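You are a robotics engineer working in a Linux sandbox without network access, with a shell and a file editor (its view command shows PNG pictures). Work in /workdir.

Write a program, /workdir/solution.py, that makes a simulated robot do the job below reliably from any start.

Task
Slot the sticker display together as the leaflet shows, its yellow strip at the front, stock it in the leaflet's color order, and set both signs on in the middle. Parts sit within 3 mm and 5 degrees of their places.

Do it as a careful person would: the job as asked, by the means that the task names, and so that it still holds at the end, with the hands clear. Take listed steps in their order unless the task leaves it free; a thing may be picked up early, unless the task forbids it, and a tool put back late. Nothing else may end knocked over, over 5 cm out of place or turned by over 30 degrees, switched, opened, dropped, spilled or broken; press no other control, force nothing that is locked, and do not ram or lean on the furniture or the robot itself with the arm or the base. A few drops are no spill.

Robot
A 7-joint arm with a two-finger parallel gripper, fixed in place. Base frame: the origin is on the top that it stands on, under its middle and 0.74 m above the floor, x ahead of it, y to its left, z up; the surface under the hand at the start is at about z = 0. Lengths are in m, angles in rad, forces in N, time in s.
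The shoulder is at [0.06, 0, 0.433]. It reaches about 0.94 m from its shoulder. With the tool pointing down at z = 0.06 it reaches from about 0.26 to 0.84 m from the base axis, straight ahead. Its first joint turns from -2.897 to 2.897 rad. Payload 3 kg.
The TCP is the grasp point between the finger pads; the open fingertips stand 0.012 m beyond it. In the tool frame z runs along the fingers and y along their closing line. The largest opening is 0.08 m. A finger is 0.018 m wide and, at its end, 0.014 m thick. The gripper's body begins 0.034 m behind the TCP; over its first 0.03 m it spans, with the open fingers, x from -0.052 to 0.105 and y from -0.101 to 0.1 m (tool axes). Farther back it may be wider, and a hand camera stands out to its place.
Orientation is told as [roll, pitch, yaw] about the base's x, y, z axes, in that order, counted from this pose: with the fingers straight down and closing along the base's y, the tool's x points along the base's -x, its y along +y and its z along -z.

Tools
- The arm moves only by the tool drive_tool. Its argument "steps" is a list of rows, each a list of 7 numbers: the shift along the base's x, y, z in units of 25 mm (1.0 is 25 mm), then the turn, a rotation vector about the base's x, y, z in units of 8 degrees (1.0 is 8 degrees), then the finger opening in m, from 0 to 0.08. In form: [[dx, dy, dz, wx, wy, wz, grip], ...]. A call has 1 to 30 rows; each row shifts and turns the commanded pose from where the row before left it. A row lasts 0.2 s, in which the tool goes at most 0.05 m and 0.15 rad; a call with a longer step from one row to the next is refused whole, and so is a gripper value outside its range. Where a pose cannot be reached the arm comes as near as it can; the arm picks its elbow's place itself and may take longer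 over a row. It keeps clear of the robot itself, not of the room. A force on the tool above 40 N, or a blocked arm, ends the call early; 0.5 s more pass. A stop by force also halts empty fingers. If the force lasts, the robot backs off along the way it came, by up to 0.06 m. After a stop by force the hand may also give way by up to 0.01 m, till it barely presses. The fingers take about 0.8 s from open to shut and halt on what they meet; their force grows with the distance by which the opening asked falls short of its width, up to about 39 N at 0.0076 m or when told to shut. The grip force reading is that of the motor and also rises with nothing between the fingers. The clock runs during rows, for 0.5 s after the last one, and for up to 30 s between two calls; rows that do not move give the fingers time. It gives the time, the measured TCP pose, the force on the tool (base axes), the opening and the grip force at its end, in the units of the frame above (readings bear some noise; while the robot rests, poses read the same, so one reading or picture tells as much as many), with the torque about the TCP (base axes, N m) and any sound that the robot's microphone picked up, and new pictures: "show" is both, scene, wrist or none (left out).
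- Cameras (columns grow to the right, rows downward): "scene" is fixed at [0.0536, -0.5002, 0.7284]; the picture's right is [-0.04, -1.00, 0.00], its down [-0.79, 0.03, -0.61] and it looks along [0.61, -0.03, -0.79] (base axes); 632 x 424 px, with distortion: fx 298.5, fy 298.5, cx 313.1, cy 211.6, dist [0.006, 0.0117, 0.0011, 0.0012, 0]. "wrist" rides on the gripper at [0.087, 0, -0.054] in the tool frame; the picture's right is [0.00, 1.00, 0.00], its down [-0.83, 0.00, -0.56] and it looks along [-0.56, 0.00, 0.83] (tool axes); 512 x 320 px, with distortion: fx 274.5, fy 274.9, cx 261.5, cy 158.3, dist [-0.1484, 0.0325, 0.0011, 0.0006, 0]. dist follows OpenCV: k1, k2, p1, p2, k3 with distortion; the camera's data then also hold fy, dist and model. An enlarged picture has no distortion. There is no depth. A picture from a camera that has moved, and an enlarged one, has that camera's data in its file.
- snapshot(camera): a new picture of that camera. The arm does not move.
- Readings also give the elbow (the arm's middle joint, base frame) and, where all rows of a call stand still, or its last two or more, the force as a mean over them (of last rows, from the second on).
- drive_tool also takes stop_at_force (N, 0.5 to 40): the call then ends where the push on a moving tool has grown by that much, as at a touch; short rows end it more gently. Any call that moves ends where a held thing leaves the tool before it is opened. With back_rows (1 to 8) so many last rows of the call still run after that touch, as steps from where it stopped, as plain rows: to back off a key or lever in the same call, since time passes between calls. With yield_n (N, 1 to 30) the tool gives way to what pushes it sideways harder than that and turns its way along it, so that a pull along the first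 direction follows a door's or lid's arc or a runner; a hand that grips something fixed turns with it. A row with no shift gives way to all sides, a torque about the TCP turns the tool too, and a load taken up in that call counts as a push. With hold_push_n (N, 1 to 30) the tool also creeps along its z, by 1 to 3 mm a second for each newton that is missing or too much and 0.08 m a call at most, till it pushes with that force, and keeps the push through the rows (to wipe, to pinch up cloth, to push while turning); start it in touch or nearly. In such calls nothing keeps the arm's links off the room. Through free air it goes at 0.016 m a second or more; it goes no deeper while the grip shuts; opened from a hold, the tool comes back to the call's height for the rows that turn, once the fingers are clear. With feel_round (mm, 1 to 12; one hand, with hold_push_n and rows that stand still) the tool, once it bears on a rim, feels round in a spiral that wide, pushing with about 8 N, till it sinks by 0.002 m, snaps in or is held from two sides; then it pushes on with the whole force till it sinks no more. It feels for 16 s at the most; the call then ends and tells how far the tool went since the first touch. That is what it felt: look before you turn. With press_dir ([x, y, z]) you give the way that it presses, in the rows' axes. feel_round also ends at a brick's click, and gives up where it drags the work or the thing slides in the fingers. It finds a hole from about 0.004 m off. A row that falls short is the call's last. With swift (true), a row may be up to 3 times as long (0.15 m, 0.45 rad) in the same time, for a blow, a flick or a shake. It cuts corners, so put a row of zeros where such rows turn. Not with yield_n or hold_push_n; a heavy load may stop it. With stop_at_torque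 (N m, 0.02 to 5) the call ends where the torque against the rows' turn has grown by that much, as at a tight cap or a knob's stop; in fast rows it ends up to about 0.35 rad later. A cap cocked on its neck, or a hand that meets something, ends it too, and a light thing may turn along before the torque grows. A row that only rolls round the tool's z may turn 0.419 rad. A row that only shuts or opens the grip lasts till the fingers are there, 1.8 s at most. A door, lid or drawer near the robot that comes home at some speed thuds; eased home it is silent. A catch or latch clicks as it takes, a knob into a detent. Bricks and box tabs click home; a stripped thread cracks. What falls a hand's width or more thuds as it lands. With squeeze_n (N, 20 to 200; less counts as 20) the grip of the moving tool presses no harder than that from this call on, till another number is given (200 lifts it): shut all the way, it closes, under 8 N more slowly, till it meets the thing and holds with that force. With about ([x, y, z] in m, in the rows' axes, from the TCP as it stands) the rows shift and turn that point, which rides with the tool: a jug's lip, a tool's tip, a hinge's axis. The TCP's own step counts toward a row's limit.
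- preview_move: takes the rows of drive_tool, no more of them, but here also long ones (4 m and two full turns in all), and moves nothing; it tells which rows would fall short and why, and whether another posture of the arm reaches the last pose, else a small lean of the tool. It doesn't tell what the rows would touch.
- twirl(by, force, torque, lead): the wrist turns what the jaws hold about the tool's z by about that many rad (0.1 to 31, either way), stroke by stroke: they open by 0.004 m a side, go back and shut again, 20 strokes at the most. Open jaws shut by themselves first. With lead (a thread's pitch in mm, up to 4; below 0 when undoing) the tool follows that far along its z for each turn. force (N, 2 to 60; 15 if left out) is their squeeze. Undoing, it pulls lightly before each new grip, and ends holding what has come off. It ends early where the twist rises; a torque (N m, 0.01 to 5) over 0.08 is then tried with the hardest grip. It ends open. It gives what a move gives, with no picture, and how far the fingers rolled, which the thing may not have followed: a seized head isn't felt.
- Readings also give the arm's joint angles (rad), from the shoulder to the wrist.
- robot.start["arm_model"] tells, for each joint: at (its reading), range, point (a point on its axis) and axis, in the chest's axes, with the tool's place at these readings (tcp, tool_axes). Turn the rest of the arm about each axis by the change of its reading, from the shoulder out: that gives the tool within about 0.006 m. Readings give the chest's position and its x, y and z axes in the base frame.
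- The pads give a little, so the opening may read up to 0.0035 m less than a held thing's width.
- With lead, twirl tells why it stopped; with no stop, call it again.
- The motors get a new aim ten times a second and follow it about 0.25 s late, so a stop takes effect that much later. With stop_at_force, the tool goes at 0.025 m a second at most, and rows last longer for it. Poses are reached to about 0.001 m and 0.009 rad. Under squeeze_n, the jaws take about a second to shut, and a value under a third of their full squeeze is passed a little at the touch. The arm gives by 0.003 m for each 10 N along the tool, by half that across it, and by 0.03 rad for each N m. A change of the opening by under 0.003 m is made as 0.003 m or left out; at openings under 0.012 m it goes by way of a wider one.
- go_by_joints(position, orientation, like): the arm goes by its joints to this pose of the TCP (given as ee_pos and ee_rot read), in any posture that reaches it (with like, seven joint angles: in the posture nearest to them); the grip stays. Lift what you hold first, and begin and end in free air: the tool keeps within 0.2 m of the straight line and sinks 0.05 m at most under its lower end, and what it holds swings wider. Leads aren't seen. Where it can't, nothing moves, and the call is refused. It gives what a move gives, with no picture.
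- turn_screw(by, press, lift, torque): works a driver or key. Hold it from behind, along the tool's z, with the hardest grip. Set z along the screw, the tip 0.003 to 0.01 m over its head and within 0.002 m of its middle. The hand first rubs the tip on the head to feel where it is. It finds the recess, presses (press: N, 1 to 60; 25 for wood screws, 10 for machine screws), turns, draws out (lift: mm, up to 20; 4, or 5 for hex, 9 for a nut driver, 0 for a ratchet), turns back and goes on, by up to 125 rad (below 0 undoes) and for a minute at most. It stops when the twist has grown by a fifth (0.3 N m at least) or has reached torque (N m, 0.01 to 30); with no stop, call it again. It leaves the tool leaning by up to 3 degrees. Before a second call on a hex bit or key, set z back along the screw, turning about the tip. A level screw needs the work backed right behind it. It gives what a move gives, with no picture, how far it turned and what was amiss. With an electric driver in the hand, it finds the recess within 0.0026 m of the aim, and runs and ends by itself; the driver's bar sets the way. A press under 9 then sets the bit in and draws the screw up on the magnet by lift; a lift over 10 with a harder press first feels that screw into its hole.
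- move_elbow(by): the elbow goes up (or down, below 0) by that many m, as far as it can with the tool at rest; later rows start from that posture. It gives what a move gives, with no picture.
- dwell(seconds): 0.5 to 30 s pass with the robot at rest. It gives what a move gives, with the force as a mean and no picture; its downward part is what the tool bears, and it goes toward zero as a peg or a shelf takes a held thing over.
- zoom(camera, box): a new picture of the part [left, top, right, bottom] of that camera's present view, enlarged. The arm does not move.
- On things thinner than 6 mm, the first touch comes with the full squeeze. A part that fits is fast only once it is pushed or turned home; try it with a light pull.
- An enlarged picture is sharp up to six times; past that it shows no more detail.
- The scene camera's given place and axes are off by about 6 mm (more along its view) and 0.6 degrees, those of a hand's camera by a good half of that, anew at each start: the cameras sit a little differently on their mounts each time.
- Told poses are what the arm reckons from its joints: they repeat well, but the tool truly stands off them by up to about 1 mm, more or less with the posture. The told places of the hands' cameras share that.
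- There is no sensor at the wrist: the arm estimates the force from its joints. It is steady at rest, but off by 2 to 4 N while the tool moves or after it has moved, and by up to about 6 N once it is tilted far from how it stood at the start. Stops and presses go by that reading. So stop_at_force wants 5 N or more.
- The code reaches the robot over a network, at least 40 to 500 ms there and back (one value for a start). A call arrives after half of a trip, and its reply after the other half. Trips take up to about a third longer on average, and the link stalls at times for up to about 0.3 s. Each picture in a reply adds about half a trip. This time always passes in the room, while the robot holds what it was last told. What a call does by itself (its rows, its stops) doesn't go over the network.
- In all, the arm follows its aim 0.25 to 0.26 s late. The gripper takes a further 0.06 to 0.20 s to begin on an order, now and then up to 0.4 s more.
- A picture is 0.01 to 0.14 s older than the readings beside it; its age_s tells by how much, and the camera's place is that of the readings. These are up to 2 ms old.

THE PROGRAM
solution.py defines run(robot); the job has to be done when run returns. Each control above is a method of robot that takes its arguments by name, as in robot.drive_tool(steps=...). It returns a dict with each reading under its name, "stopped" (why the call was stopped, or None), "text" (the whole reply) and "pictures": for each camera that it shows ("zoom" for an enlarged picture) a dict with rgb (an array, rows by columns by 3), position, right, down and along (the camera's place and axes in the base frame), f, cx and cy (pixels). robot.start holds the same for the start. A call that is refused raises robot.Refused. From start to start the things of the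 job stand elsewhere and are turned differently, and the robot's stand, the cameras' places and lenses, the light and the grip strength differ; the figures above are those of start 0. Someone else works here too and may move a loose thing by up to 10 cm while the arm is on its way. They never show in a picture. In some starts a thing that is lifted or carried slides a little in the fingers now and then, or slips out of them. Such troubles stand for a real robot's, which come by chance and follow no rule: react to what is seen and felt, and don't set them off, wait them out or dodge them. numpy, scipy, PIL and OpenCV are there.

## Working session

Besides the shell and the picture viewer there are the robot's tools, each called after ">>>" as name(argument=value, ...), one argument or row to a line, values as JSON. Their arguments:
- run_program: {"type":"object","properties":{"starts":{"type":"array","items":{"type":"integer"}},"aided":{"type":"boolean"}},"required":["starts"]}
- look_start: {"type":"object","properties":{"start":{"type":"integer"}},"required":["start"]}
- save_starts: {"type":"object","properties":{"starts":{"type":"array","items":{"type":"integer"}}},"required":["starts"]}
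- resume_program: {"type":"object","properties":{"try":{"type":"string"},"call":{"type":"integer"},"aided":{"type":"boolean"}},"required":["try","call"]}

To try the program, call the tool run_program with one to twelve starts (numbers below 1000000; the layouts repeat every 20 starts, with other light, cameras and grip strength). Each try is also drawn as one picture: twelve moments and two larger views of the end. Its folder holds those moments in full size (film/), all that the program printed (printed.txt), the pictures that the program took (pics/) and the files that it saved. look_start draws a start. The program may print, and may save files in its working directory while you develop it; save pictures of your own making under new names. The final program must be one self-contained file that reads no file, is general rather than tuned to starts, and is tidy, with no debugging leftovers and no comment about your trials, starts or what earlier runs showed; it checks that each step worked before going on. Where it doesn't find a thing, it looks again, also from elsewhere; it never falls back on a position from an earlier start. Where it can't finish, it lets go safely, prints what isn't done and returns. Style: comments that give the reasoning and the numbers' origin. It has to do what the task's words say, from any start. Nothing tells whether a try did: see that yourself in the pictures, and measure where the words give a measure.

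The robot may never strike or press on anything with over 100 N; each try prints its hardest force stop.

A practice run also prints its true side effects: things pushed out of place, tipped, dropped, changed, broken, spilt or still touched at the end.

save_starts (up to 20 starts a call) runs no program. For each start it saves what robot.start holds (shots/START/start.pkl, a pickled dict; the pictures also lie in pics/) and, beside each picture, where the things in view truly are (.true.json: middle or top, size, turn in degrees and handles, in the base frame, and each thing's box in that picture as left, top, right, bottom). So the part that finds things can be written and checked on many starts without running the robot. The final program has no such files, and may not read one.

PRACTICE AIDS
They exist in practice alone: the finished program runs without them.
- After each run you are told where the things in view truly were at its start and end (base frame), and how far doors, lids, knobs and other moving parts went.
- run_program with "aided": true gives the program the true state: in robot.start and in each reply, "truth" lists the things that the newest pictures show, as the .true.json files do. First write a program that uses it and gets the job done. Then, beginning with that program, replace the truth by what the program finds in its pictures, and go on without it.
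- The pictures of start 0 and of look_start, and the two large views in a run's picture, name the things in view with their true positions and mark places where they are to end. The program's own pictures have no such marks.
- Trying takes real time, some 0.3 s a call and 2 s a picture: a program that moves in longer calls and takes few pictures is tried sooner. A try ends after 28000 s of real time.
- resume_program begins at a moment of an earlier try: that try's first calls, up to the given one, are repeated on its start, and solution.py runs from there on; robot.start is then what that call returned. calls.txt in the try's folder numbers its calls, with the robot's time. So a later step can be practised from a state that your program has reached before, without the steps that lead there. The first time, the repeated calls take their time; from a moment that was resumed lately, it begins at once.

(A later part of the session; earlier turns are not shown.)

```bash
cd /workdir && ls && wc -l src/* && cmp solution.py /tmp/final_037.py && echo same
```

```text
__pycache__
build.sh
dev
pics
runs
shots
solution.py
src
start0
v
   277 src/10_geometry.py
   112 src/20_kit.py
   403 src/30_vision.py
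   225 src/40_arm.py
   309 src/45_parts.py
   484 src/50_bench.py
   126 src/55_plans.py
   499 src/60_job.py
  2435 total
same
```

```bash
cd /workdir && cat src/40_arm.py
```

```text
# ----------------------------------------------------------------------------
# The arm
# ----------------------------------------------------------------------------

DOWN = np.diag([-1.0, 1.0, -1.0])     # the tool's axes where ee_rot reads zero
ROW_SHIFT, ROW_TURN = 0.025, 8 * DEG  # the units of a row of drive_tool
TIP = 0.012                           # the fingertips stand this far beyond the TCP
OPEN = 0.08


class Trouble(Exception):
    """A step did not work; the message says what was seen or felt."""


@functools.lru_cache
def hand_blocks(gap):
    """The hand as blocks (low and high corner, tool frame), measured in side views of it."""
    inner = gap / 2 / MM
    finger = [((-9, inner, -6), (9, inner + 14.5, 12)),         # pad and tip
              ((-10, inner + 6, -11), (10, inner + 18.5, -6)),  # the slant above it
              ((-10, inner + 8, -16), (10, inner + 22.5, -11)),
              ((-11, inner + 8, -34), (11, inner + 26.5, -16))]
    blocks = finger + [((x0, -y1, z0), (x1, -y0, z1)) for (x0, y0, z0), (x1, y1, z1) in finger]
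    blocks += [((-24, -102, -60), (24, 102, -34)),              # body
               ((-33, -104, -130), (33, 104, -60)),
               ((-53, -45, -93), (-26, 45, -55)),               # housing behind it
               ((69, -14, -91), (106, 14, -54)),                # camera
               ((30, -7, -106), (80, 7, -70)),                  # its stalk
               ((-60, -60, -280), (60, 60, -105))]              # wrist
    return np.array(blocks, float) * MM


def distances_to_wrist(points, tool):
    """The forearm ends in a knob of 0.055 m radius, 0.207 m behind the TCP and 0.122 m off the tool's axis.
    Which way it stands off depends on the elbow, which the arm places itself, so all ways count."""
    offsets = points - tool[:3, 3] + 0.207 * tool[:3, 2]
    along = offsets @ tool[:3, 2]
    aside = np.sqrt(np.maximum((offsets ** 2).sum(1) - along ** 2, 0.122 ** 2))
    return np.hypot(aside - 0.122, along) - 0.055


def lowest(tools, blocks):
    """The height of each block's lowest corner, for one tool pose or many."""
    up = tools[..., None, 2, :3]
    return tools[..., None, 2, 3] + np.minimum(up * blocks[:, 0], up * blocks[:, 1]).sum(-1)


@functools.cache
def fingers_shape(gap):
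    """The fingers (gap in mm) and the body as the hand camera sees them: they hide things, and the
    rim of each black pad is a landmark on the tool."""
    shape = Shape("white", 1000.0)
    for low, high in hand_blocks(gap * MM)[:9] / MM:
        shape.solid(corners_of(low - [1, 0.4, 0], high + [0, 0.4, 0]))
    shape.edge_step = 0.2
    for out in (EY, -EY):
        corner = 9 * EX + (gap / 2 + 9.4) * out + 9.4 * EZ
        shape.edge(corner - EZ, corner - 14 * EZ, EX, EX, bright=out)
        shape.edge(corner - out, corner - 9 * out, EX, EX, bright=EZ)
    return shape


def lean_of(T):
    return np.arccos(np.clip(-T[..., 2, 2], -1, 1))


def yaw_of(T):
    """What is left of a tool pose without its lean: a turn about the vertical."""
    return np.arctan2(-T[..., 1, 0] - T[..., 0, 1], T[..., 1, 1] - T[..., 0, 0])


def tool_pose(position, lean=(0, 0, 0), yaw=0.0):
    return frame(position, Rotation.from_rotvec(lean).as_matrix() @ turn(EZ, yaw)[:3, :3] @ DOWN)


class Kinematics:
    """The chain that robot.start describes. It only sorts out poses that the arm can't take."""

    def __init__(self, start):
        model, chest = start["arm_model"], np.array(start["chest position"])
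        self.at = np.array(model["at"])
        self.low, self.high = np.array(model["range"]).T
        self.middle = (self.low + self.high) / 2
        self.points = np.array(model["point"]) + chest
        self.axes = unit(model["axis"])
        self.tool = frame(model["tcp"] + chest, Rotation.from_matrix(np.transpose(model["tool_axes"])).as_matrix())
        self.shoulder = self.points[1]
        wrist = apply(inverse(self.tool), self.points[5])
        self.wrist_back, self.wrist_aside = -wrist[2], np.linalg.norm(wrist[:2])
        folded = self.at + (np.arange(7) == 3) * (self.high[3] - 0.1 - self.at[3])
        self.nearest = np.linalg.norm(self.forward(folded[None])[1][0, 5] - self.shoulder)

    def forward(self, joints):
        """Tool poses, and each joint's point and axis, for rows of joint angles."""
        R, t = np.tile(np.eye(3), (len(joints), 1, 1)), np.zeros((len(joints), 3))
        points, axes = [], []
        for i, (point, axis) in enumerate(zip(self.points, self.axes)):
            points.append(R @ point + t)
            axes.append(R @ axis)
            R = R @ Rotation.from_rotvec(np.outer(joints[:, i] - self.at[i], axis)).as_matrix()
            t = points[-1] - R @ point
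        tools = np.tile(np.eye(4), (len(joints), 1, 1))
        tools[:, :3, :3], tools[:, :3, 3] = R @ self.tool[:3, :3], R @ self.tool[:3, 3] + t
        return tools, np.stack(points, 1), np.stack(axes, 1)

    def wrist_turn(self, T):
        """The last joint's angle for this pose, roughly; it has no wrap inside its range."""
        angle = np.arctan2(T[..., 1, 3] - self.shoulder[1], T[..., 0, 3] - self.shoulder[0]) - yaw_of(T)
        return self.middle[6] + (angle - self.middle[6] + np.pi) % (2 * np.pi) - np.pi

    def solve(self, poses, spare=0.06):
        """Joint angles with the elbow up, and whether each pose is reached, spare rad off the stops."""
        poses = np.array(poses)
        joints = np.array([[heading(T[:3, 3] - self.shoulder), 0.5, 0, 1.9, 0, 0.7, self.wrist_turn(T)]
                           for T in poses])
        low, high = self.low + spare, self.high - spare
        low[3] = 0.5    # the arm is straight at 0.47: beyond that the elbow would snap through
        for k in range(40):
            tools, points, axes = self.forward(joints)
            spin = Rotation.from_matrix(poses[:, :3, :3] @ tools[:, :3, :3].transpose(0, 2, 1)).as_rotvec()
            error = np.c_[poses[:, :3, 3] - tools[:, :3, 3], 0.2 * spin]
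            reached = np.linalg.norm(error, axis=1) < 0.001
            if reached.all():
                break
            J = np.concatenate([np.cross(axes, tools[:, None, :3, 3] - points), 0.2 * axes], 2)
            ease = np.where((joints <= low) | (joints >= high), 0.2, 1.0) * [1, 1, 0.3, 1, 0.6, 1, 1]
            J = J * ease[:, :, None]
            damped = J.transpose(0, 2, 1) @ J + (2e-3 if k < 8 else 5e-5) * np.eye(6)
            step = ease * (J @ np.linalg.solve(damped, error[:, :, None]))[:, :, 0]
            step *= np.minimum(1, 0.4 / np.maximum(abs(step).max(1, keepdims=True), 1e-9))
            joints = np.clip(joints + step, low, high)
        return joints, reached

    def eased(self, T, most=45 * DEG):
        """Near its own base the arm can't fold enough for an upright hand: this leans it outward as far as needed."""
        out = unit((T[:3, 3] - self.shoulder) * [1, 1, 0])
        for lean in np.arange(0, np.clip(most, 0.01, 45 * DEG), 1.5 * DEG):
            axes = turn(np.cross(EZ, out), lean)[:3, :3] @ T[:3, :3]
            along = axes[:, 2]
            wrist = T[:3, 3] - self.wrist_back * along - self.wrist_aside * unit(out - (out @ along) * along)
            if np.linalg.norm(wrist - self.shoulder) > self.nearest:
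                break
        return frame(T[:3, 3], axes)

    def swing(self, A, B, step=0.03):
        """Poses on the way from A to B, turning the way that keeps the last joint in its range."""
        ends = [np.r_[T[:3, 3], unit(np.cross(-EZ, T[:3, 2])) * lean_of(T), self.wrist_turn(T)] for T in (A, B)]
        change = ends[1] - ends[0]
        count = 1 + int(max(np.linalg.norm(change[:3]), 0.25 * np.linalg.norm(change[3:])) / step)
        return [tool_pose(e[:3], e[3:6], heading(e[:3] - self.shoulder) - e[6])
                for e in np.linspace(*ends, count + 1)[1:]]


class Arm:
    """Moves in the base frame, on top of drive_tool's relative rows."""

    def __init__(self, robot):
        self.robot = robot
        self.chain = Kinematics(robot.start)
        self.grip = OPEN
        self.offset = np.zeros(3)     # from the readings to where the pictures put the hand
        self.read(robot.start)
        # Rows add to the commanded pose, which no reading tells. The hand stands up to 0.5 mm off it, anew
        # after each move, so rows reckoned from the readings would add that error to the next one.
        self.aim = self.told

    def read(self, reading):
        self.reading = reading
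        self.told = frame(reading["ee_pos"], Rotation.from_euler("xyz", reading["ee_rot"]).as_matrix() @ DOWN)
        self.pose = shift(*self.offset) @ self.told

    @property
    def gap(self):
        return self.reading["finger_gap"]

    @property
    def commanded(self):
        return shift(*self.offset) @ self.aim

    def drive(self, ends, **options):
        """One call, with a row for each of these poses (as the readings would tell them)."""
        legs = list(itertools.pairwise([self.aim, *ends]))
        rows = [[*(B - A)[:3, 3] / ROW_SHIFT, *untwist(B @ inverse(A))[3:] / ROW_TURN, self.grip] for A, B in legs]
        self.read(self.robot.drive_tool(steps=np.array(rows).tolist(), **options))
        stopped = self.reading["stopped"]
        if not stopped:
            self.aim = ends[-1]
        elif "row's line" in stopped:
            spots = [between(A, B, share) for A, B in legs for share in np.linspace(0, 1, 6)]
            self.aim = min(spots, key=lambda T: np.linalg.norm((T - self.told)[:3, 3]))
        else:
            self.aim = self.told
        return stopped

    def follow(self, path, pace=0.045, spin=0.14, **options):
        """Goes through these poses at so many m and rad a row, at most. Returns why it stopped, or None."""
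        ends, feeling = [self.aim], "stop_at_force" in options
        path = shift(*-self.offset) @ np.array(path)
        for T, following in itertools.zip_longest(path, path[1:]):
            last = ends[-1]
            need = (np.array(apart(last, T)) / [pace, spin]).max()
            # In free air, a corner gets a row's end but a gentle bend needn't.
            if feeling or following is None or need > 0.5 or (
                    need > 0.02 and unit((T - last)[:3, 3]) @ unit((following - T)[:3, 3]) < 0.95):
                ends += [between(last, T, share) for share in np.linspace(0, 1, 2 + int(need))[1:]]
        for first in range(1, len(ends), 30):
            if self.drive(ends[first:first + 30], **options):
                return self.reading["stopped"]
        if not feeling:     # the readings slowly correct the aim; twice their scatter off, they overrule it
            off = (np.array(apart(self.aim, self.told)) / [0.0008, 0.007]).max()
            self.aim = between(self.aim, self.told, max(0.2, 1 - 1 / max(off, 1)))
        return None

    def set_grip(self, opening, **options):
        self.grip = float(np.clip(opening, 0, OPEN))
        self.drive([self.aim], **options)

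    def unwind(self):
        """Takes the plainest posture for the present pose: the elbow straight over the line to the hand."""
        with contextlib.suppress(self.robot.Refused):
            self.read(self.robot.go_by_joints(position=self.reading["ee_pos"], orientation=self.reading["ee_rot"],
                                              like=[0, 0, 0, 2.0, 0, 0.8, 0]))
            self.aim = self.told
```

```bash
cd /workdir && cat src/45_parts.py src/55_plans.py
```

```text
# ----------------------------------------------------------------------------
# The parts: where each goes, how it may be gripped, and the way in
# ----------------------------------------------------------------------------

class Grasp(collections.namedtuple("Grasp", "tool width cost roll face interim", defaults=[0.0, None, False])):
    """The tool's pose in the part's frame, once the fingers are shut.

    roll (rad, about the tool's x): the hand comes down leaning to one side, and the pads tip the part
    over by that much as they close. face: of a plate that is held by its edges, the normal toward the hand.
    interim: it is so far off the middle that the part would swivel between the pads as it is pushed home.
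    """

    def leaving(self, pose):
        """The shift that takes the open fingertips off the edges of a plate at this pose."""
        return np.eye(4) if self.face is None else frame(0.015 * pose[:3, :3] @ self.face)

    def over(self, pose, back=0.0):
        """The tool about to grip the part at this pose, or so far back: as straight up as the gripped faces allow."""
        across = (pose @ self.tool)[:3, 1]
        return shift(*back * unit(EZ - across[2] * across)) @ pose @ self.tool @ turn(EX, self.roll)

    @property
    def feel(self):
        """On a plate's edges every millimetre counts, so the fingertips feel for the floor from this far up."""
        return 0.0 if self.face is None else 0.003

    @property
    def gap(self):
        """Wide enough to clear the part. Under 12 mm the fingers would swing wider on their way."""
        return max(self.width + 0.006, 0.0122)

    @property
    def entry_gap(self):
        return self.gap + 2.5 * TIP * abs(np.tan(self.roll))


class Way(collections.namedtuple("Way", "points rims nudges")):
    """How a part comes down to a place, in mm from there and in the display's axes.

    points: x, y, z and maybe a tilt about x (degrees). They keep it off what is beside it for as long as can be.
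    rims: the heights at which it may land on something. nudges: the shifts to try then, each both ways.
    """

    def frames(self, touched=()):
        """The ends of the rows, from 2 mm over the last touch.

        The arm stops 0.25 s late and gives by 1 mm for 2.6 N. So near a rim, at the bottom and where it has
        touched before, it goes 1.3 mm a row: that keeps a touch near 10 N.
        """
        points = np.array([(*point, 0)[:4] for point in self.points[::-1]], float)
        heights = [*points[:, 2], *(rim + 1.8 - 1.3 * k for rim in (*self.rims, 0, *touched) for k in range(6))]
        z = np.unique(np.minimum(heights, min(touched, default=np.inf) + 1.8))[::-1]
        x, y, _, tilt = (np.interp(z, points[:, 2], column) for column in points.T)
        return twist(np.c_[x * MM, y * MM, z * MM, np.outer(tilt * DEG, EX)])


STRAIGHT_DOWN = Way([(0, 0, 8)], (5, -5), ())     # onto the mat, from 7 mm too early to 10 mm too late
INTO_HOLDER = Way([(0, 0, 15)], [10], np.outer((1.2, 2.4, 3.6, 4.8), EY))     # it has 1.8 mm to spare


def grasps_at(spot, closing, width, angles=(0,), ahead=0, cost=0.0, inward=-EZ):
    """Grasps from above (or along inward), swung by these angles (degrees) about the closing line, with
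    the camera on either side. The TCP lies at the spot (mm), or so far from it toward the camera."""
    grasps = []
    for angle, y in itertools.product(angles, (closing, -closing)):
        z = apply(turn(closing, angle * DEG), inward)
        x = np.cross(y, z)
        grasps.append(Grasp(frame((spot + ahead * x) * MM, np.transpose([x, y, z])), width * MM, cost))
    return grasps


def box_grasps():
    """Across each pair of faces and from all round, so that a box that lies can be fetched and stood up.
    With the TCP 4.5 mm under its top, the fingertips just clear the rail behind a pocket. Over its broad
    face the TCP stays 1.5 mm outside, or leaning fingertips would reach the table."""
    grasps, half = [], np.array([23, 8.5, 32])
    for closing, outward, inset in itertools.product(np.eye(3), itertools.product((-1, 0, 1), repeat=3), (4.5, 1)):
        outward = np.array(outward)
        spot = 32 * EZ + outward * (half - [inset, -1.5, inset])
        if outward.any() and not outward @ closing and (inset > 1 or not outward[1]) and (outward[1] or not closing[2]):
            # Whatever leaves less of the pads on the box costs.
            cost = 0.5 * (inset == 1) + 0.1 * (abs(outward).sum() > 1) + 0.8 * abs(outward[1]) + 0.3 * closing[2]
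            grasps += grasps_at(spot, closing, 2 * half @ closing, range(-45, 46, 15), cost=cost, inward=-unit(outward))
    return grasps


def dip(angle):
    """How far (mm) the fingertips' lowest corner is under the TCP, with the hand swung by so many degrees."""
    return 12 * np.cos(angle * DEG) + 9 * abs(np.sin(angle * DEG))


def clear_of(shape, grasps):
    """Those grasps that keep the hand's body off the part."""
    return [grasp for grasp in grasps
            if distances_to_blocks(apply(inverse(grasp.tool), shape.skin), hand_blocks(grasp.width)[8:]).min() > 0.003]


def along_top(shape, height, width, offsets, angles=(0,), ahead=0):
    """Grasps across a part's top edge, the fingertips as deep as with the upright TCP at this height."""
    return clear_of(shape, [grasp for x, angle in itertools.product(offsets, angles) for grasp in grasps_at(
        x * EX + (height - 12 + dip(angle)) * EZ, EY, width, [angle], ahead, abs(x) / 50)])


def by_corners(shape, offset, width):
    """Grasps at 45 degrees on a plate's top corners. They serve when it is upright and when it stands on an end."""
    return [grasp._replace(interim=True) for end in (-1, 1)
            for grasp in along_top(shape, shape.size[2] / MM - 2, width, [end * offset], [end * 45])]


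def by_edges(shape, spots, closing, width, angles=(0, -25, 25, -45, 45), tipped=0.0):
    """Grasps at these x and z, for a part that has fallen on its face (its top tipped down by so many degrees more).

    The fingertips go 15 mm deep, or to 0.8 mm off the floor. The angles count toward the part's top, or else toward
    its right end. Swung by 45 degrees one way as it picks and the other way as it puts, the hand stands the part up.
    """
    grasps, thickness = [], shape.size[1] / MM
    for face, (x, z), angle in itertools.product((EY, -EY), spots, angles):
        spot, up = x * EX + z * EZ, face * np.cos(tipped * DEG) - EZ * np.sin(tipped * DEG)
        cost = 0.5 + np.linalg.norm(spot - shape.middle / MM) / 100
        spot += up * ((shape.vertices / MM - spot) @ up).min() + up * (max(0.8, thickness - 15) + dip(angle))
        across, swing = unit(closing - (closing @ up) * up), angle * np.cross(closing, face).sum()
        grasps += [grasp._replace(face=up if thickness < 15 else None)
                   for grasp in grasps_at(spot, across, width, [swing], cost=cost, inward=-up)]
    return clear_of(shape, grasps)


def rough_grasps(part, floor, alley):
    """For a part that leans on something, or lies askew in an alley where the hand only fits lengthwise:
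    level grasps across it, wherever it is narrow enough. It would swing from one far off its middle,
    and creep out of one where it tapers."""
    points, grasps = apply(part.pose, part.shape.skin) / MM, []
    for along in [*part.level_axes, np.cross(EZ, alley)]:
        closing, stations = np.cross(EZ, along), points @ along
        for station in np.arange(stations.min() + 9, stations.max() - 8, 12):
            slab = points[abs(stations - station) < 9]      # as wide as a finger
            top = slab[:, 2].max()
            slab = slab[slab[:, 2] > top - 25]
            sides = slab[np.argsort(slab @ closing)[[0, -1]]]
            tips = min(sides[:, 2].min() - 4, top - 15)
            spot = station * along + (sides @ closing).mean() * closing + max(tips, floor / MM + 0.8) * EZ
            halves = np.array_split(slab[np.argsort(slab @ along)] @ closing, 2)
            cost = abs(station - stations.mean()) / 50 + abs(np.ptp(halves[0]) - np.ptp(halves[1])) / 9
            width, face = np.ptp(sides @ closing), part.pose[2, :3] if tips < floor / MM else None
            grasps += [grasp._replace(tool=inverse(part.pose) @ grasp.tool, face=face) for angle in (0, -25, 25)
                       for grasp in grasps_at(spot + dip(angle) * EZ, closing, width, [angle], cost=cost)]
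    return clear_of(part.shape, [grasp for grasp in grasps if grasp.gap < OPEN])


def stance(shape, turned):
    """The shape so turned, with its middle above the origin and its underside at zero."""
    return shift(*-apply(turned, shape.middle)[:2], -apply(turned, shape.vertices)[:, 2].min()) @ turned


UPRIGHT = np.eye(4)
ON_FACE, ON_END = ([turn(axis, np.pi / 2), turn(-axis, np.pi / 2)] for axis in (EX, EY))


class Part(Thing):
    """A piece of the kit.

    place: where it ends, in the display's frame (mm). turns: the ways round that it may sit there (degrees).
    holder: what it first stands in. firm: whether it bears the gripper's full squeeze.
    """

    def __init__(self, name, shape, grasps, place=None, way=None, turns=(0, 180), holder=None, firm=False):
        super().__init__(name, shape)
        self.grasps, self.place, self.way, self.turns, self.firm = grasps, place, way, turns, firm
        self.holder = holder and Thing("holder", holder)
        self.falls = [ON_FACE[0], ON_END[0]]    # how else it may come to rest, but for what looks alike
        self.rests = [UPRIGHT, *ON_FACE]        # how it may be set down on its way
        self.prop_lean = None   # degrees; if given, it may be stood on end in a holder, where it leans twice as much
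        self.may_lie = False    # whether to reckon with those falls
        self.twin = None        # turns it into a pose that only its print, notches or holes tell from its own
        self.double = None      # a part of its shape that may pass for it
        self.holes = None       # a shape of those holes alone
        self.bother = 3         # what it costs, in carries, to move it out of the way
        self.carrier = None     # the rail that a sign sits on
        self.in_doubt = False   # whether it needs a close look before it is gripped
        self.shut_in = False    # whether it must be moved before the frame is built
        self.placed = False
        self.last_seen = None   # where it was when it was lost from sight,
        self.missed_from = np.zeros(3)      # and where the camera was

    @property
    def upright(self):
        return self.pose[2, 2] > 0.99

    @property
    def level_axes(self):
        return unit(self.pose[:3, :3].T * [1, 1, 0])[abs(self.pose[2, :3]) < 0.7]

    @property
    def stances(self):
        return [stance(self.shape, turned) for turned in [UPRIGHT] + self.falls * self.may_lie]

    def turned_over(self, axis, angle):
        return frame(self.shape.middle) @ turn(axis, angle * DEG) @ frame(-self.shape.middle)


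NUDGES = (0.6 * EY, 0.6 * EX, 1.2 * EY, 1.2 * EX)


def step(name, tier):
    """One that has fallen on its face is stood on its end first, and from there laid on its holes."""
    height = RISE * (tier + 1)
    shape, offsets = step_shape(height), (0, -15, 15, -30, 30, -45, 45)
    grasps = along_top(shape, height - 3, 23.7, offsets, (-45, *range(-40, 41, 10), 45))
    # Between the robot's slab and the leaflet, a step may leave the hand no room unless that leans aside.
    grasps += [grasp._replace(roll=roll * DEG, cost=grasp.cost + 1 + abs(roll) / 10) for roll in (-20, -12, 12, 20)
               for grasp in along_top(shape, height - 3, 23.7, (0, -20, 20, -40, 40), range(-30, 31, 15))]
    grasps += by_edges(shape, [(x, height / 2) for x in (0, -25, 25, -45, 45, -63, 63)], EZ, height)
    way = Way([(0, 3 * tier, RISE + 4), (0, 3 * tier, PEG_HEIGHT + 5), (0, 0, PEG_HEIGHT + 3)], [PEG_HEIGHT], NUDGES)
    part = Part(name, shape, grasps, (0, PEG_Y[tier], 0), way, firm=True)
    part.rests += ON_END
    if not tier:        # it is square in section
        part.twin, part.holes = part.turned_over(EX, 90), step_shape(height, holes_only=True)
    return part


def side(name, hand):
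    """It is gripped in its tall half, as low as the hand's body allows over the top. A push on its far end
    would swivel it between the pads, so it dips its back corner into the slot first (by 2.5 mm, at 3 degrees),
    and the slot then guides the rest."""
    shape, grasps = side_shape(), grasps_at(22 * EX + 76 * EZ, EY, 6)
    # If it has fallen on its face, it is taken between its bottom edge and the flat top of one of its lower two stairs,
    # and stood on its back edge. From there it is taken across its faces.
    grasps += by_edges(shape, [(-45, 15)], EZ, 30) + by_edges(shape, [(-20, 27)], EZ, 54)
    grasps += clear_of(shape, grasps_at(np.array([-6, 0, 46]), EY, 6, (-25, -45, -65), cost=1))
    way = Way([(3 * hand, -1.5, SLOT_DEPTH + 2 * RISE + 6, -3), (3 * hand, -1.5, 16, -3), (0, -1.5, 14, -3),
               (0, -1.5, 8.5, -3), (0, 0.3, 6.5, -3), (0, 0.3, 3)], (SLOT_DEPTH + 2.5, 5),
              (0.6 * EX, 1.2 * EX, 1.2 * EY, 1.8 * EX))
    part = Part(name, shape, grasps, (hand * SIDE_X, 0, -SLOT_DEPTH), way, [90], holder_shape(70), True)
    part.falls = [*ON_FACE, ON_END[0]]
    part.rests = [UPRIGHT, *part.falls]
    return part


def rail(name, tier):
    """The fingertips stay over its holder (10 mm high). Off the middle, the camera sees its near end.
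    One that has fallen on its face is stood on its end in a holder, and taken from there by its upper corner."""
    height, grip = (46, 42) if tier == 3 else (22, 24)
    shape = rail_shape(height)
    grasps = (along_top(shape, grip, 5, (0, -20, 20, -40, 40), range(-30, 31, 10), ahead=12)
              + by_corners(shape, 72, 5)
              + by_edges(shape, [(x, height / 2) for x in (0, -30, 30, -58, 58, -80, 80, -89, 89)], EZ, height))
    part = Part(name, shape, grasps, (0, RAIL_Y[tier], min(tier, 2) * RISE),
                Way([(0, 0, height + 4)], (height, height / 2), NUDGES), holder=holder_shape(118), firm=True)
    part.twin, part.prop_lean = part.turned_over(EY, 180), 5
    return part


def frame_parts():
    """In the leaflet's order."""
    return [step("low step", 0), step("high step", 1), side("left side", -1), side("right side", 1),
            *map(rail, ("front rail", "middle rail", "rear rail", "back panel"), range(4))]


def sign(name, shape, grasps, place, way, tipped):
    """One that has fallen rests on its foot and its top edge, so it is turned by more than a right angle."""
    part = Part(name, shape, grasps, place, way)
    part.rests = [UPRIGHT, turn(EX, (90 + tipped) * DEG), turn(-EX, (90 + tipped) * DEG)]
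    part.falls = part.rests[1:2]
    return part


def signs():
    # The small sign is set on by its ends: across its faces, the hand's body would meet the back panel.
    # A higher grip clears more things, but leaves less of the pads on the sign.
    shape, nudges = sign_shape("red", 10, 36, 31, (22.5, 10, 10)), np.outer((0.5, 1, 1.5, 2), EY)
    grips = (31, EX, 36, 0), (35, EX, 36, 0.4), (30, EY, 3, 0.3), (35, EY, 3, 0.9)
    grasps = [grasp for height, closing, width, cost in grips
              for grasp in grasps_at(height * EZ, closing, width, range(-40, 41, 20), cost=cost)]
    grasps += by_edges(shape, [(0, 22)], EX, 36, (0, 25, 47, 50), 8.2)
    small = sign("small sign", shape, grasps, (0, RAIL_Y[0], 22 - 10), Way([(0, 0, 13)], [10], nudges), 8.2)
    # If the header has fallen, it is stood up as a rail is.
    shape = sign_shape("amber", 16, 130, 81, (53, 94, 30))
    grasps = (along_top(shape, 76, 3, (0, -20, 20), range(-30, 31, 10)) + by_corners(shape, 48, 3)
              + by_edges(shape, [(x, 50) for x in (-30, 30, -52, 52)], EZ, 62, tipped=2.4)
              + by_edges(shape, [(0, 8)], EX, 30, (0, -25, 25, 35), 2.4))
    way = Way([(0, 2, 38), (0, 2, 21), (0, 0, 19)], [16], nudges)
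    header = sign("header sign", shape, grasps, (0, RAIL_Y[3], 94 - 16), way, 2.4)
    header.prop_lean = 10
    return small, header


def boxes():
    grasps = box_grasps()
    stock = {colour: Part(colour + " box", box_shape(colour), grasps) for colour in BOX_COLOURS}
    for box in stock.values():
        box.may_lie, box.twin, box.bother = True, box.turned_over(EY, 180), 1.5
        box.rests += ON_END
    stock["brown"].double = stock["orange"]
    return stock


def assign(box, row, column):
    """Gives a box its place. Rows count from the front and columns from the left; a row is stocked from the right."""
    # A row has 5 mm to spare, and most of that is kept for the last box to go in. A sign's foot reaches
    # 1.6 mm into the middle of the front pocket and of the back one, so those rows stand off it.
    box.place = ((column - 1) * BOX_PITCH + (0.2, 0.8, 0.4)[column],
                 (RAIL_Y[row] + RAIL_Y[row + 1]) / 2 + 0.6 * (1 - row), row * RISE)
    # It passes its neighbour's top at 64 mm, the side and the rail behind it at 46, the rail before it at 22.
    x, y = -2.5 * (column > 0), -1.5 + 0.6 * (row == 2)
    inward = EX if column == 0 else -EX
    box.way = Way([(-2.5, y, 68), (-2.5, y, 53), (x, y, 50), (x, y, 32), (x, 0, 28), (x, 0, 15), (0, 0, 10)],
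                  (46, 22), (inward, EY, 2 * inward))
    return box


# ----------------------------------------------------------------------------
# Planning: a chain of carries takes a part from stop to stop, till it is in its place
# ----------------------------------------------------------------------------

PICK, PUT = 0, 1
LEAST_ROOM = (0.0015, 0.0005)   # for the hand as it picks a part, and as it puts one: then the part guides it
MOST_LEAN = 52 * DEG
CARRY_PRICE = 3.0               # on a scale where the hand's leaning by one radian costs 1

# A stop has a price for setting the part down there, and one for leaving it there. Its kind is "home" (the part's
# place in the display), "mat", "holder" (on end in one) or "dump" (on the mat, but tilted as it was found).
Stop = collections.namedtuple("Stop", "pose price end_price kind", defaults=["mat"])
# The hands are the tool poses and openings that the carry needs room for; blockers are the loose things in that room.
Carry = collections.namedtuple("Carry", "part grasp opening room stop price hands blockers")


class Chains:
    """The prices of picking and of putting a part, at each stop and with each grasp. Stop 0 is where it is.
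    They start out hopeful, and only those on the cheapest chain are checked, over and over, till that one stands."""

    def __init__(self, bench, part, grasps, stops, loose):
        self.bench, self.part, self.kinematics = bench, part, bench.arm.chain
        self.stops = [Stop(part.pose, np.inf, np.inf)] + stops
        self.grasps, self.obstacles = grasps, Obstacles(bench.things(part))
        self.tolls = CARRY_PRICE * np.array([t.bother if t in loose else np.inf for t in self.obstacles.things])
        poses, stop_prices, self.end_prices, kinds = map(np.array, zip(*self.stops))
        floors = np.minimum(lowest(poses, part.shape.bounds)[:, 0], bench.level)
        self.prices = np.stack([self.hopeful_prices(grasp, poses, floors) for grasp in self.grasps], -1)
        swivels = np.outer(kinds == "home", [grasp.interim for grasp in grasps])
        self.prices[PUT] += stop_prices[:, None] + 3 * CARRY_PRICE * swivels
        self.within_reach, self.checks, self.rooms = set(), {}, {}
        if part is bench.held:
            self.prices[PICK, 0], self.rooms[PICK, 0, 0] = 0, np.full(len(self.tolls), Obstacles.FAR)

    def hopeful_prices(self, grasp, poses, floors):
        """Leaning costs. So do a wrist near its stop, a long turn of it, and the likes of what has gone wrong."""
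        tools = poses @ np.array([grasp.tool @ turn(EX, grasp.roll), grasp.tool])[:, None]
        lean, wrist = lean_of(tools), self.kinematics.wrist_turn(tools)
        prices = lean + 0.02 * (wrist - self.kinematics.middle[6]) ** 2
        prices[PICK] += CARRY_PRICE + grasp.cost
        prices[PICK, 0] += 0.05 * abs(wrist[PICK, 0] - self.kinematics.wrist_turn(self.bench.arm.pose))
        prices[PUT] += 0.05 * abs(wrist[PUT] - wrist[PICK, 0])
        for mishap in self.bench.mishaps:       # alike means within 15 mm and 20 degrees
            prices += 1.5 * np.exp(-(((tools - mishap) / [0.5, 0.5, 0.5, 0.015]) ** 2).sum((-2, -1)))
        return np.where((lean < MOST_LEAN) & (lowest(tools, hand_blocks(grasp.gap)).min(-1) > floors), prices, np.inf)

    def tool(self, kind, s, g):
        return self.grasps[g].over(self.stops[s].pose) if kind == PICK else self.stops[s].pose @ self.grasps[g].tool

    def hands(self, kind, s, g):
        """The tool poses and openings on the way to a stop and from it, the lowest first."""
        grasp, tool = self.grasps[g], self.tool(kind, s, g)
        if kind == PICK:
            near = grasp.over(self.stops[s].pose, 0.02)
            way = [shift(z=grasp.feel) @ tool, between(tool, near, 0.5), near]
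            return [(T, grasp.entry_gap) for T in way + self.bench.column(near, 0.08)]
        # Shut, the pads may overhang the part and land on the one beside it.
        off = grasp.leaving(self.stops[s].pose) @ tool
        return ([(T, grasp.gap) for T in [tool, off] + self.bench.column(off, 0.1)]
                + [(T, grasp.width - 0.002) for T in [tool] + self.bench.column(tool, 0.02)])

    def check_reach(self, kind, s):
        """The first 15 mm up must go without a change of lean: the part may still be in its holder."""
        hopefuls = np.nonzero(np.isfinite(self.prices[kind, s]))[0]
        poses = [T for g in hopefuls for tool in [self.tool(kind, s, g)]
                 for T in (tool, shift(z=0.015) @ tool, self.kinematics.eased(shift(z=0.12) @ tool))]
        self.prices[kind, s, hopefuls[~self.kinematics.solve(poses)[1].reshape(-1, 3).all(1)]] = np.inf
        self.within_reach.add((kind, s))

    def check(self, kind, s, g):
        """Raises a price to the true one. It pauses at each rise, as the link may then be of no more interest."""
        if (kind, s) not in self.within_reach:
            self.check_reach(kind, s)
        hands, rooms = self.hands(kind, s, g), np.full(len(self.tolls), Obstacles.FAR)
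        if np.isinf(self.prices[kind, s, g]) or self.bench.headroom(*hands[0]) < LEAST_ROOM[PUT]:
            self.prices[kind, s, g] = np.inf
            yield True
        for tool, gap in hands:
            clear = rooms >= LEAST_ROOM[kind]
            rooms = np.minimum(rooms, self.obstacles.from_hand(tool, gap))
            if toll := self.tolls[clear & (rooms < LEAST_ROOM[kind])].sum():
                self.prices[kind, s, g] += toll
                yield True
        # Tight room costs, and so does an arm that is folded to its limit.
        self.prices[kind, s, g] += (max(0, (1, 0.5)[kind] - rooms[rooms >= LEAST_ROOM[kind]].min() / 0.008)
                                    + 5 * apart(hands[0][0], self.kinematics.eased(hands[0][0]))[1])
        self.rooms[kind, s, g] = rooms

    def cheapest(self):
        """The picks and puts of the cheapest chain of up to four carries, by the prices so far."""
        to_go = self.end_prices
        for _ in range(4):
            onward = self.prices[PUT] + to_go[:, None]
            totals = self.prices[PICK] + onward.min(0)
            to_go, before = np.minimum(to_go, totals.min(1)), to_go
            if (to_go == before).all():
                break
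        chain, s = [], 0
        while to_go[s] < self.end_prices[s]:
            g = totals[s].argmin()
            chain += [(PICK, s, g), (PUT, s := onward[:, g].argmin(), g)]
        return chain

    def first_carry(self):
        """The first carry of the cheapest chain that stands the checks; or None."""
        for _ in range(4000):       # some twenty seconds' worth
            chain = self.cheapest()
            unchecked = [link for link in chain if link not in self.rooms]
            if not unchecked:
                return self.carry(*chain[:2]) if chain else None
            for link in unchecked:
                if next(self.checks.setdefault(link, self.check(*link)), False):
                    break
        return None

    def carry(self, pick, put):
        grasp, tool = self.grasps[pick[2]], self.tool(*pick)
        # Room to spare goes into a wider opening, unless that takes a finger down to the floor.
        room = self.rooms[pick].min()
        spare = min(room - 0.002, self.bench.headroom(tool, grasp.entry_gap) / (abs(tool[2, 1]) + 0.01))
        blocked = (self.rooms[pick] < LEAST_ROOM[PICK]) | (self.rooms[put] < LEAST_ROOM[PUT])
        return Carry(self.part, grasp, min(OPEN, grasp.entry_gap + np.clip(spare, 0, 0.012)), room, self.stops[put[1]],
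                     self.prices[pick] + self.prices[put], self.hands(*pick) + self.hands(*put),
                     list(itertools.compress(self.obstacles.things, blocked)))
```

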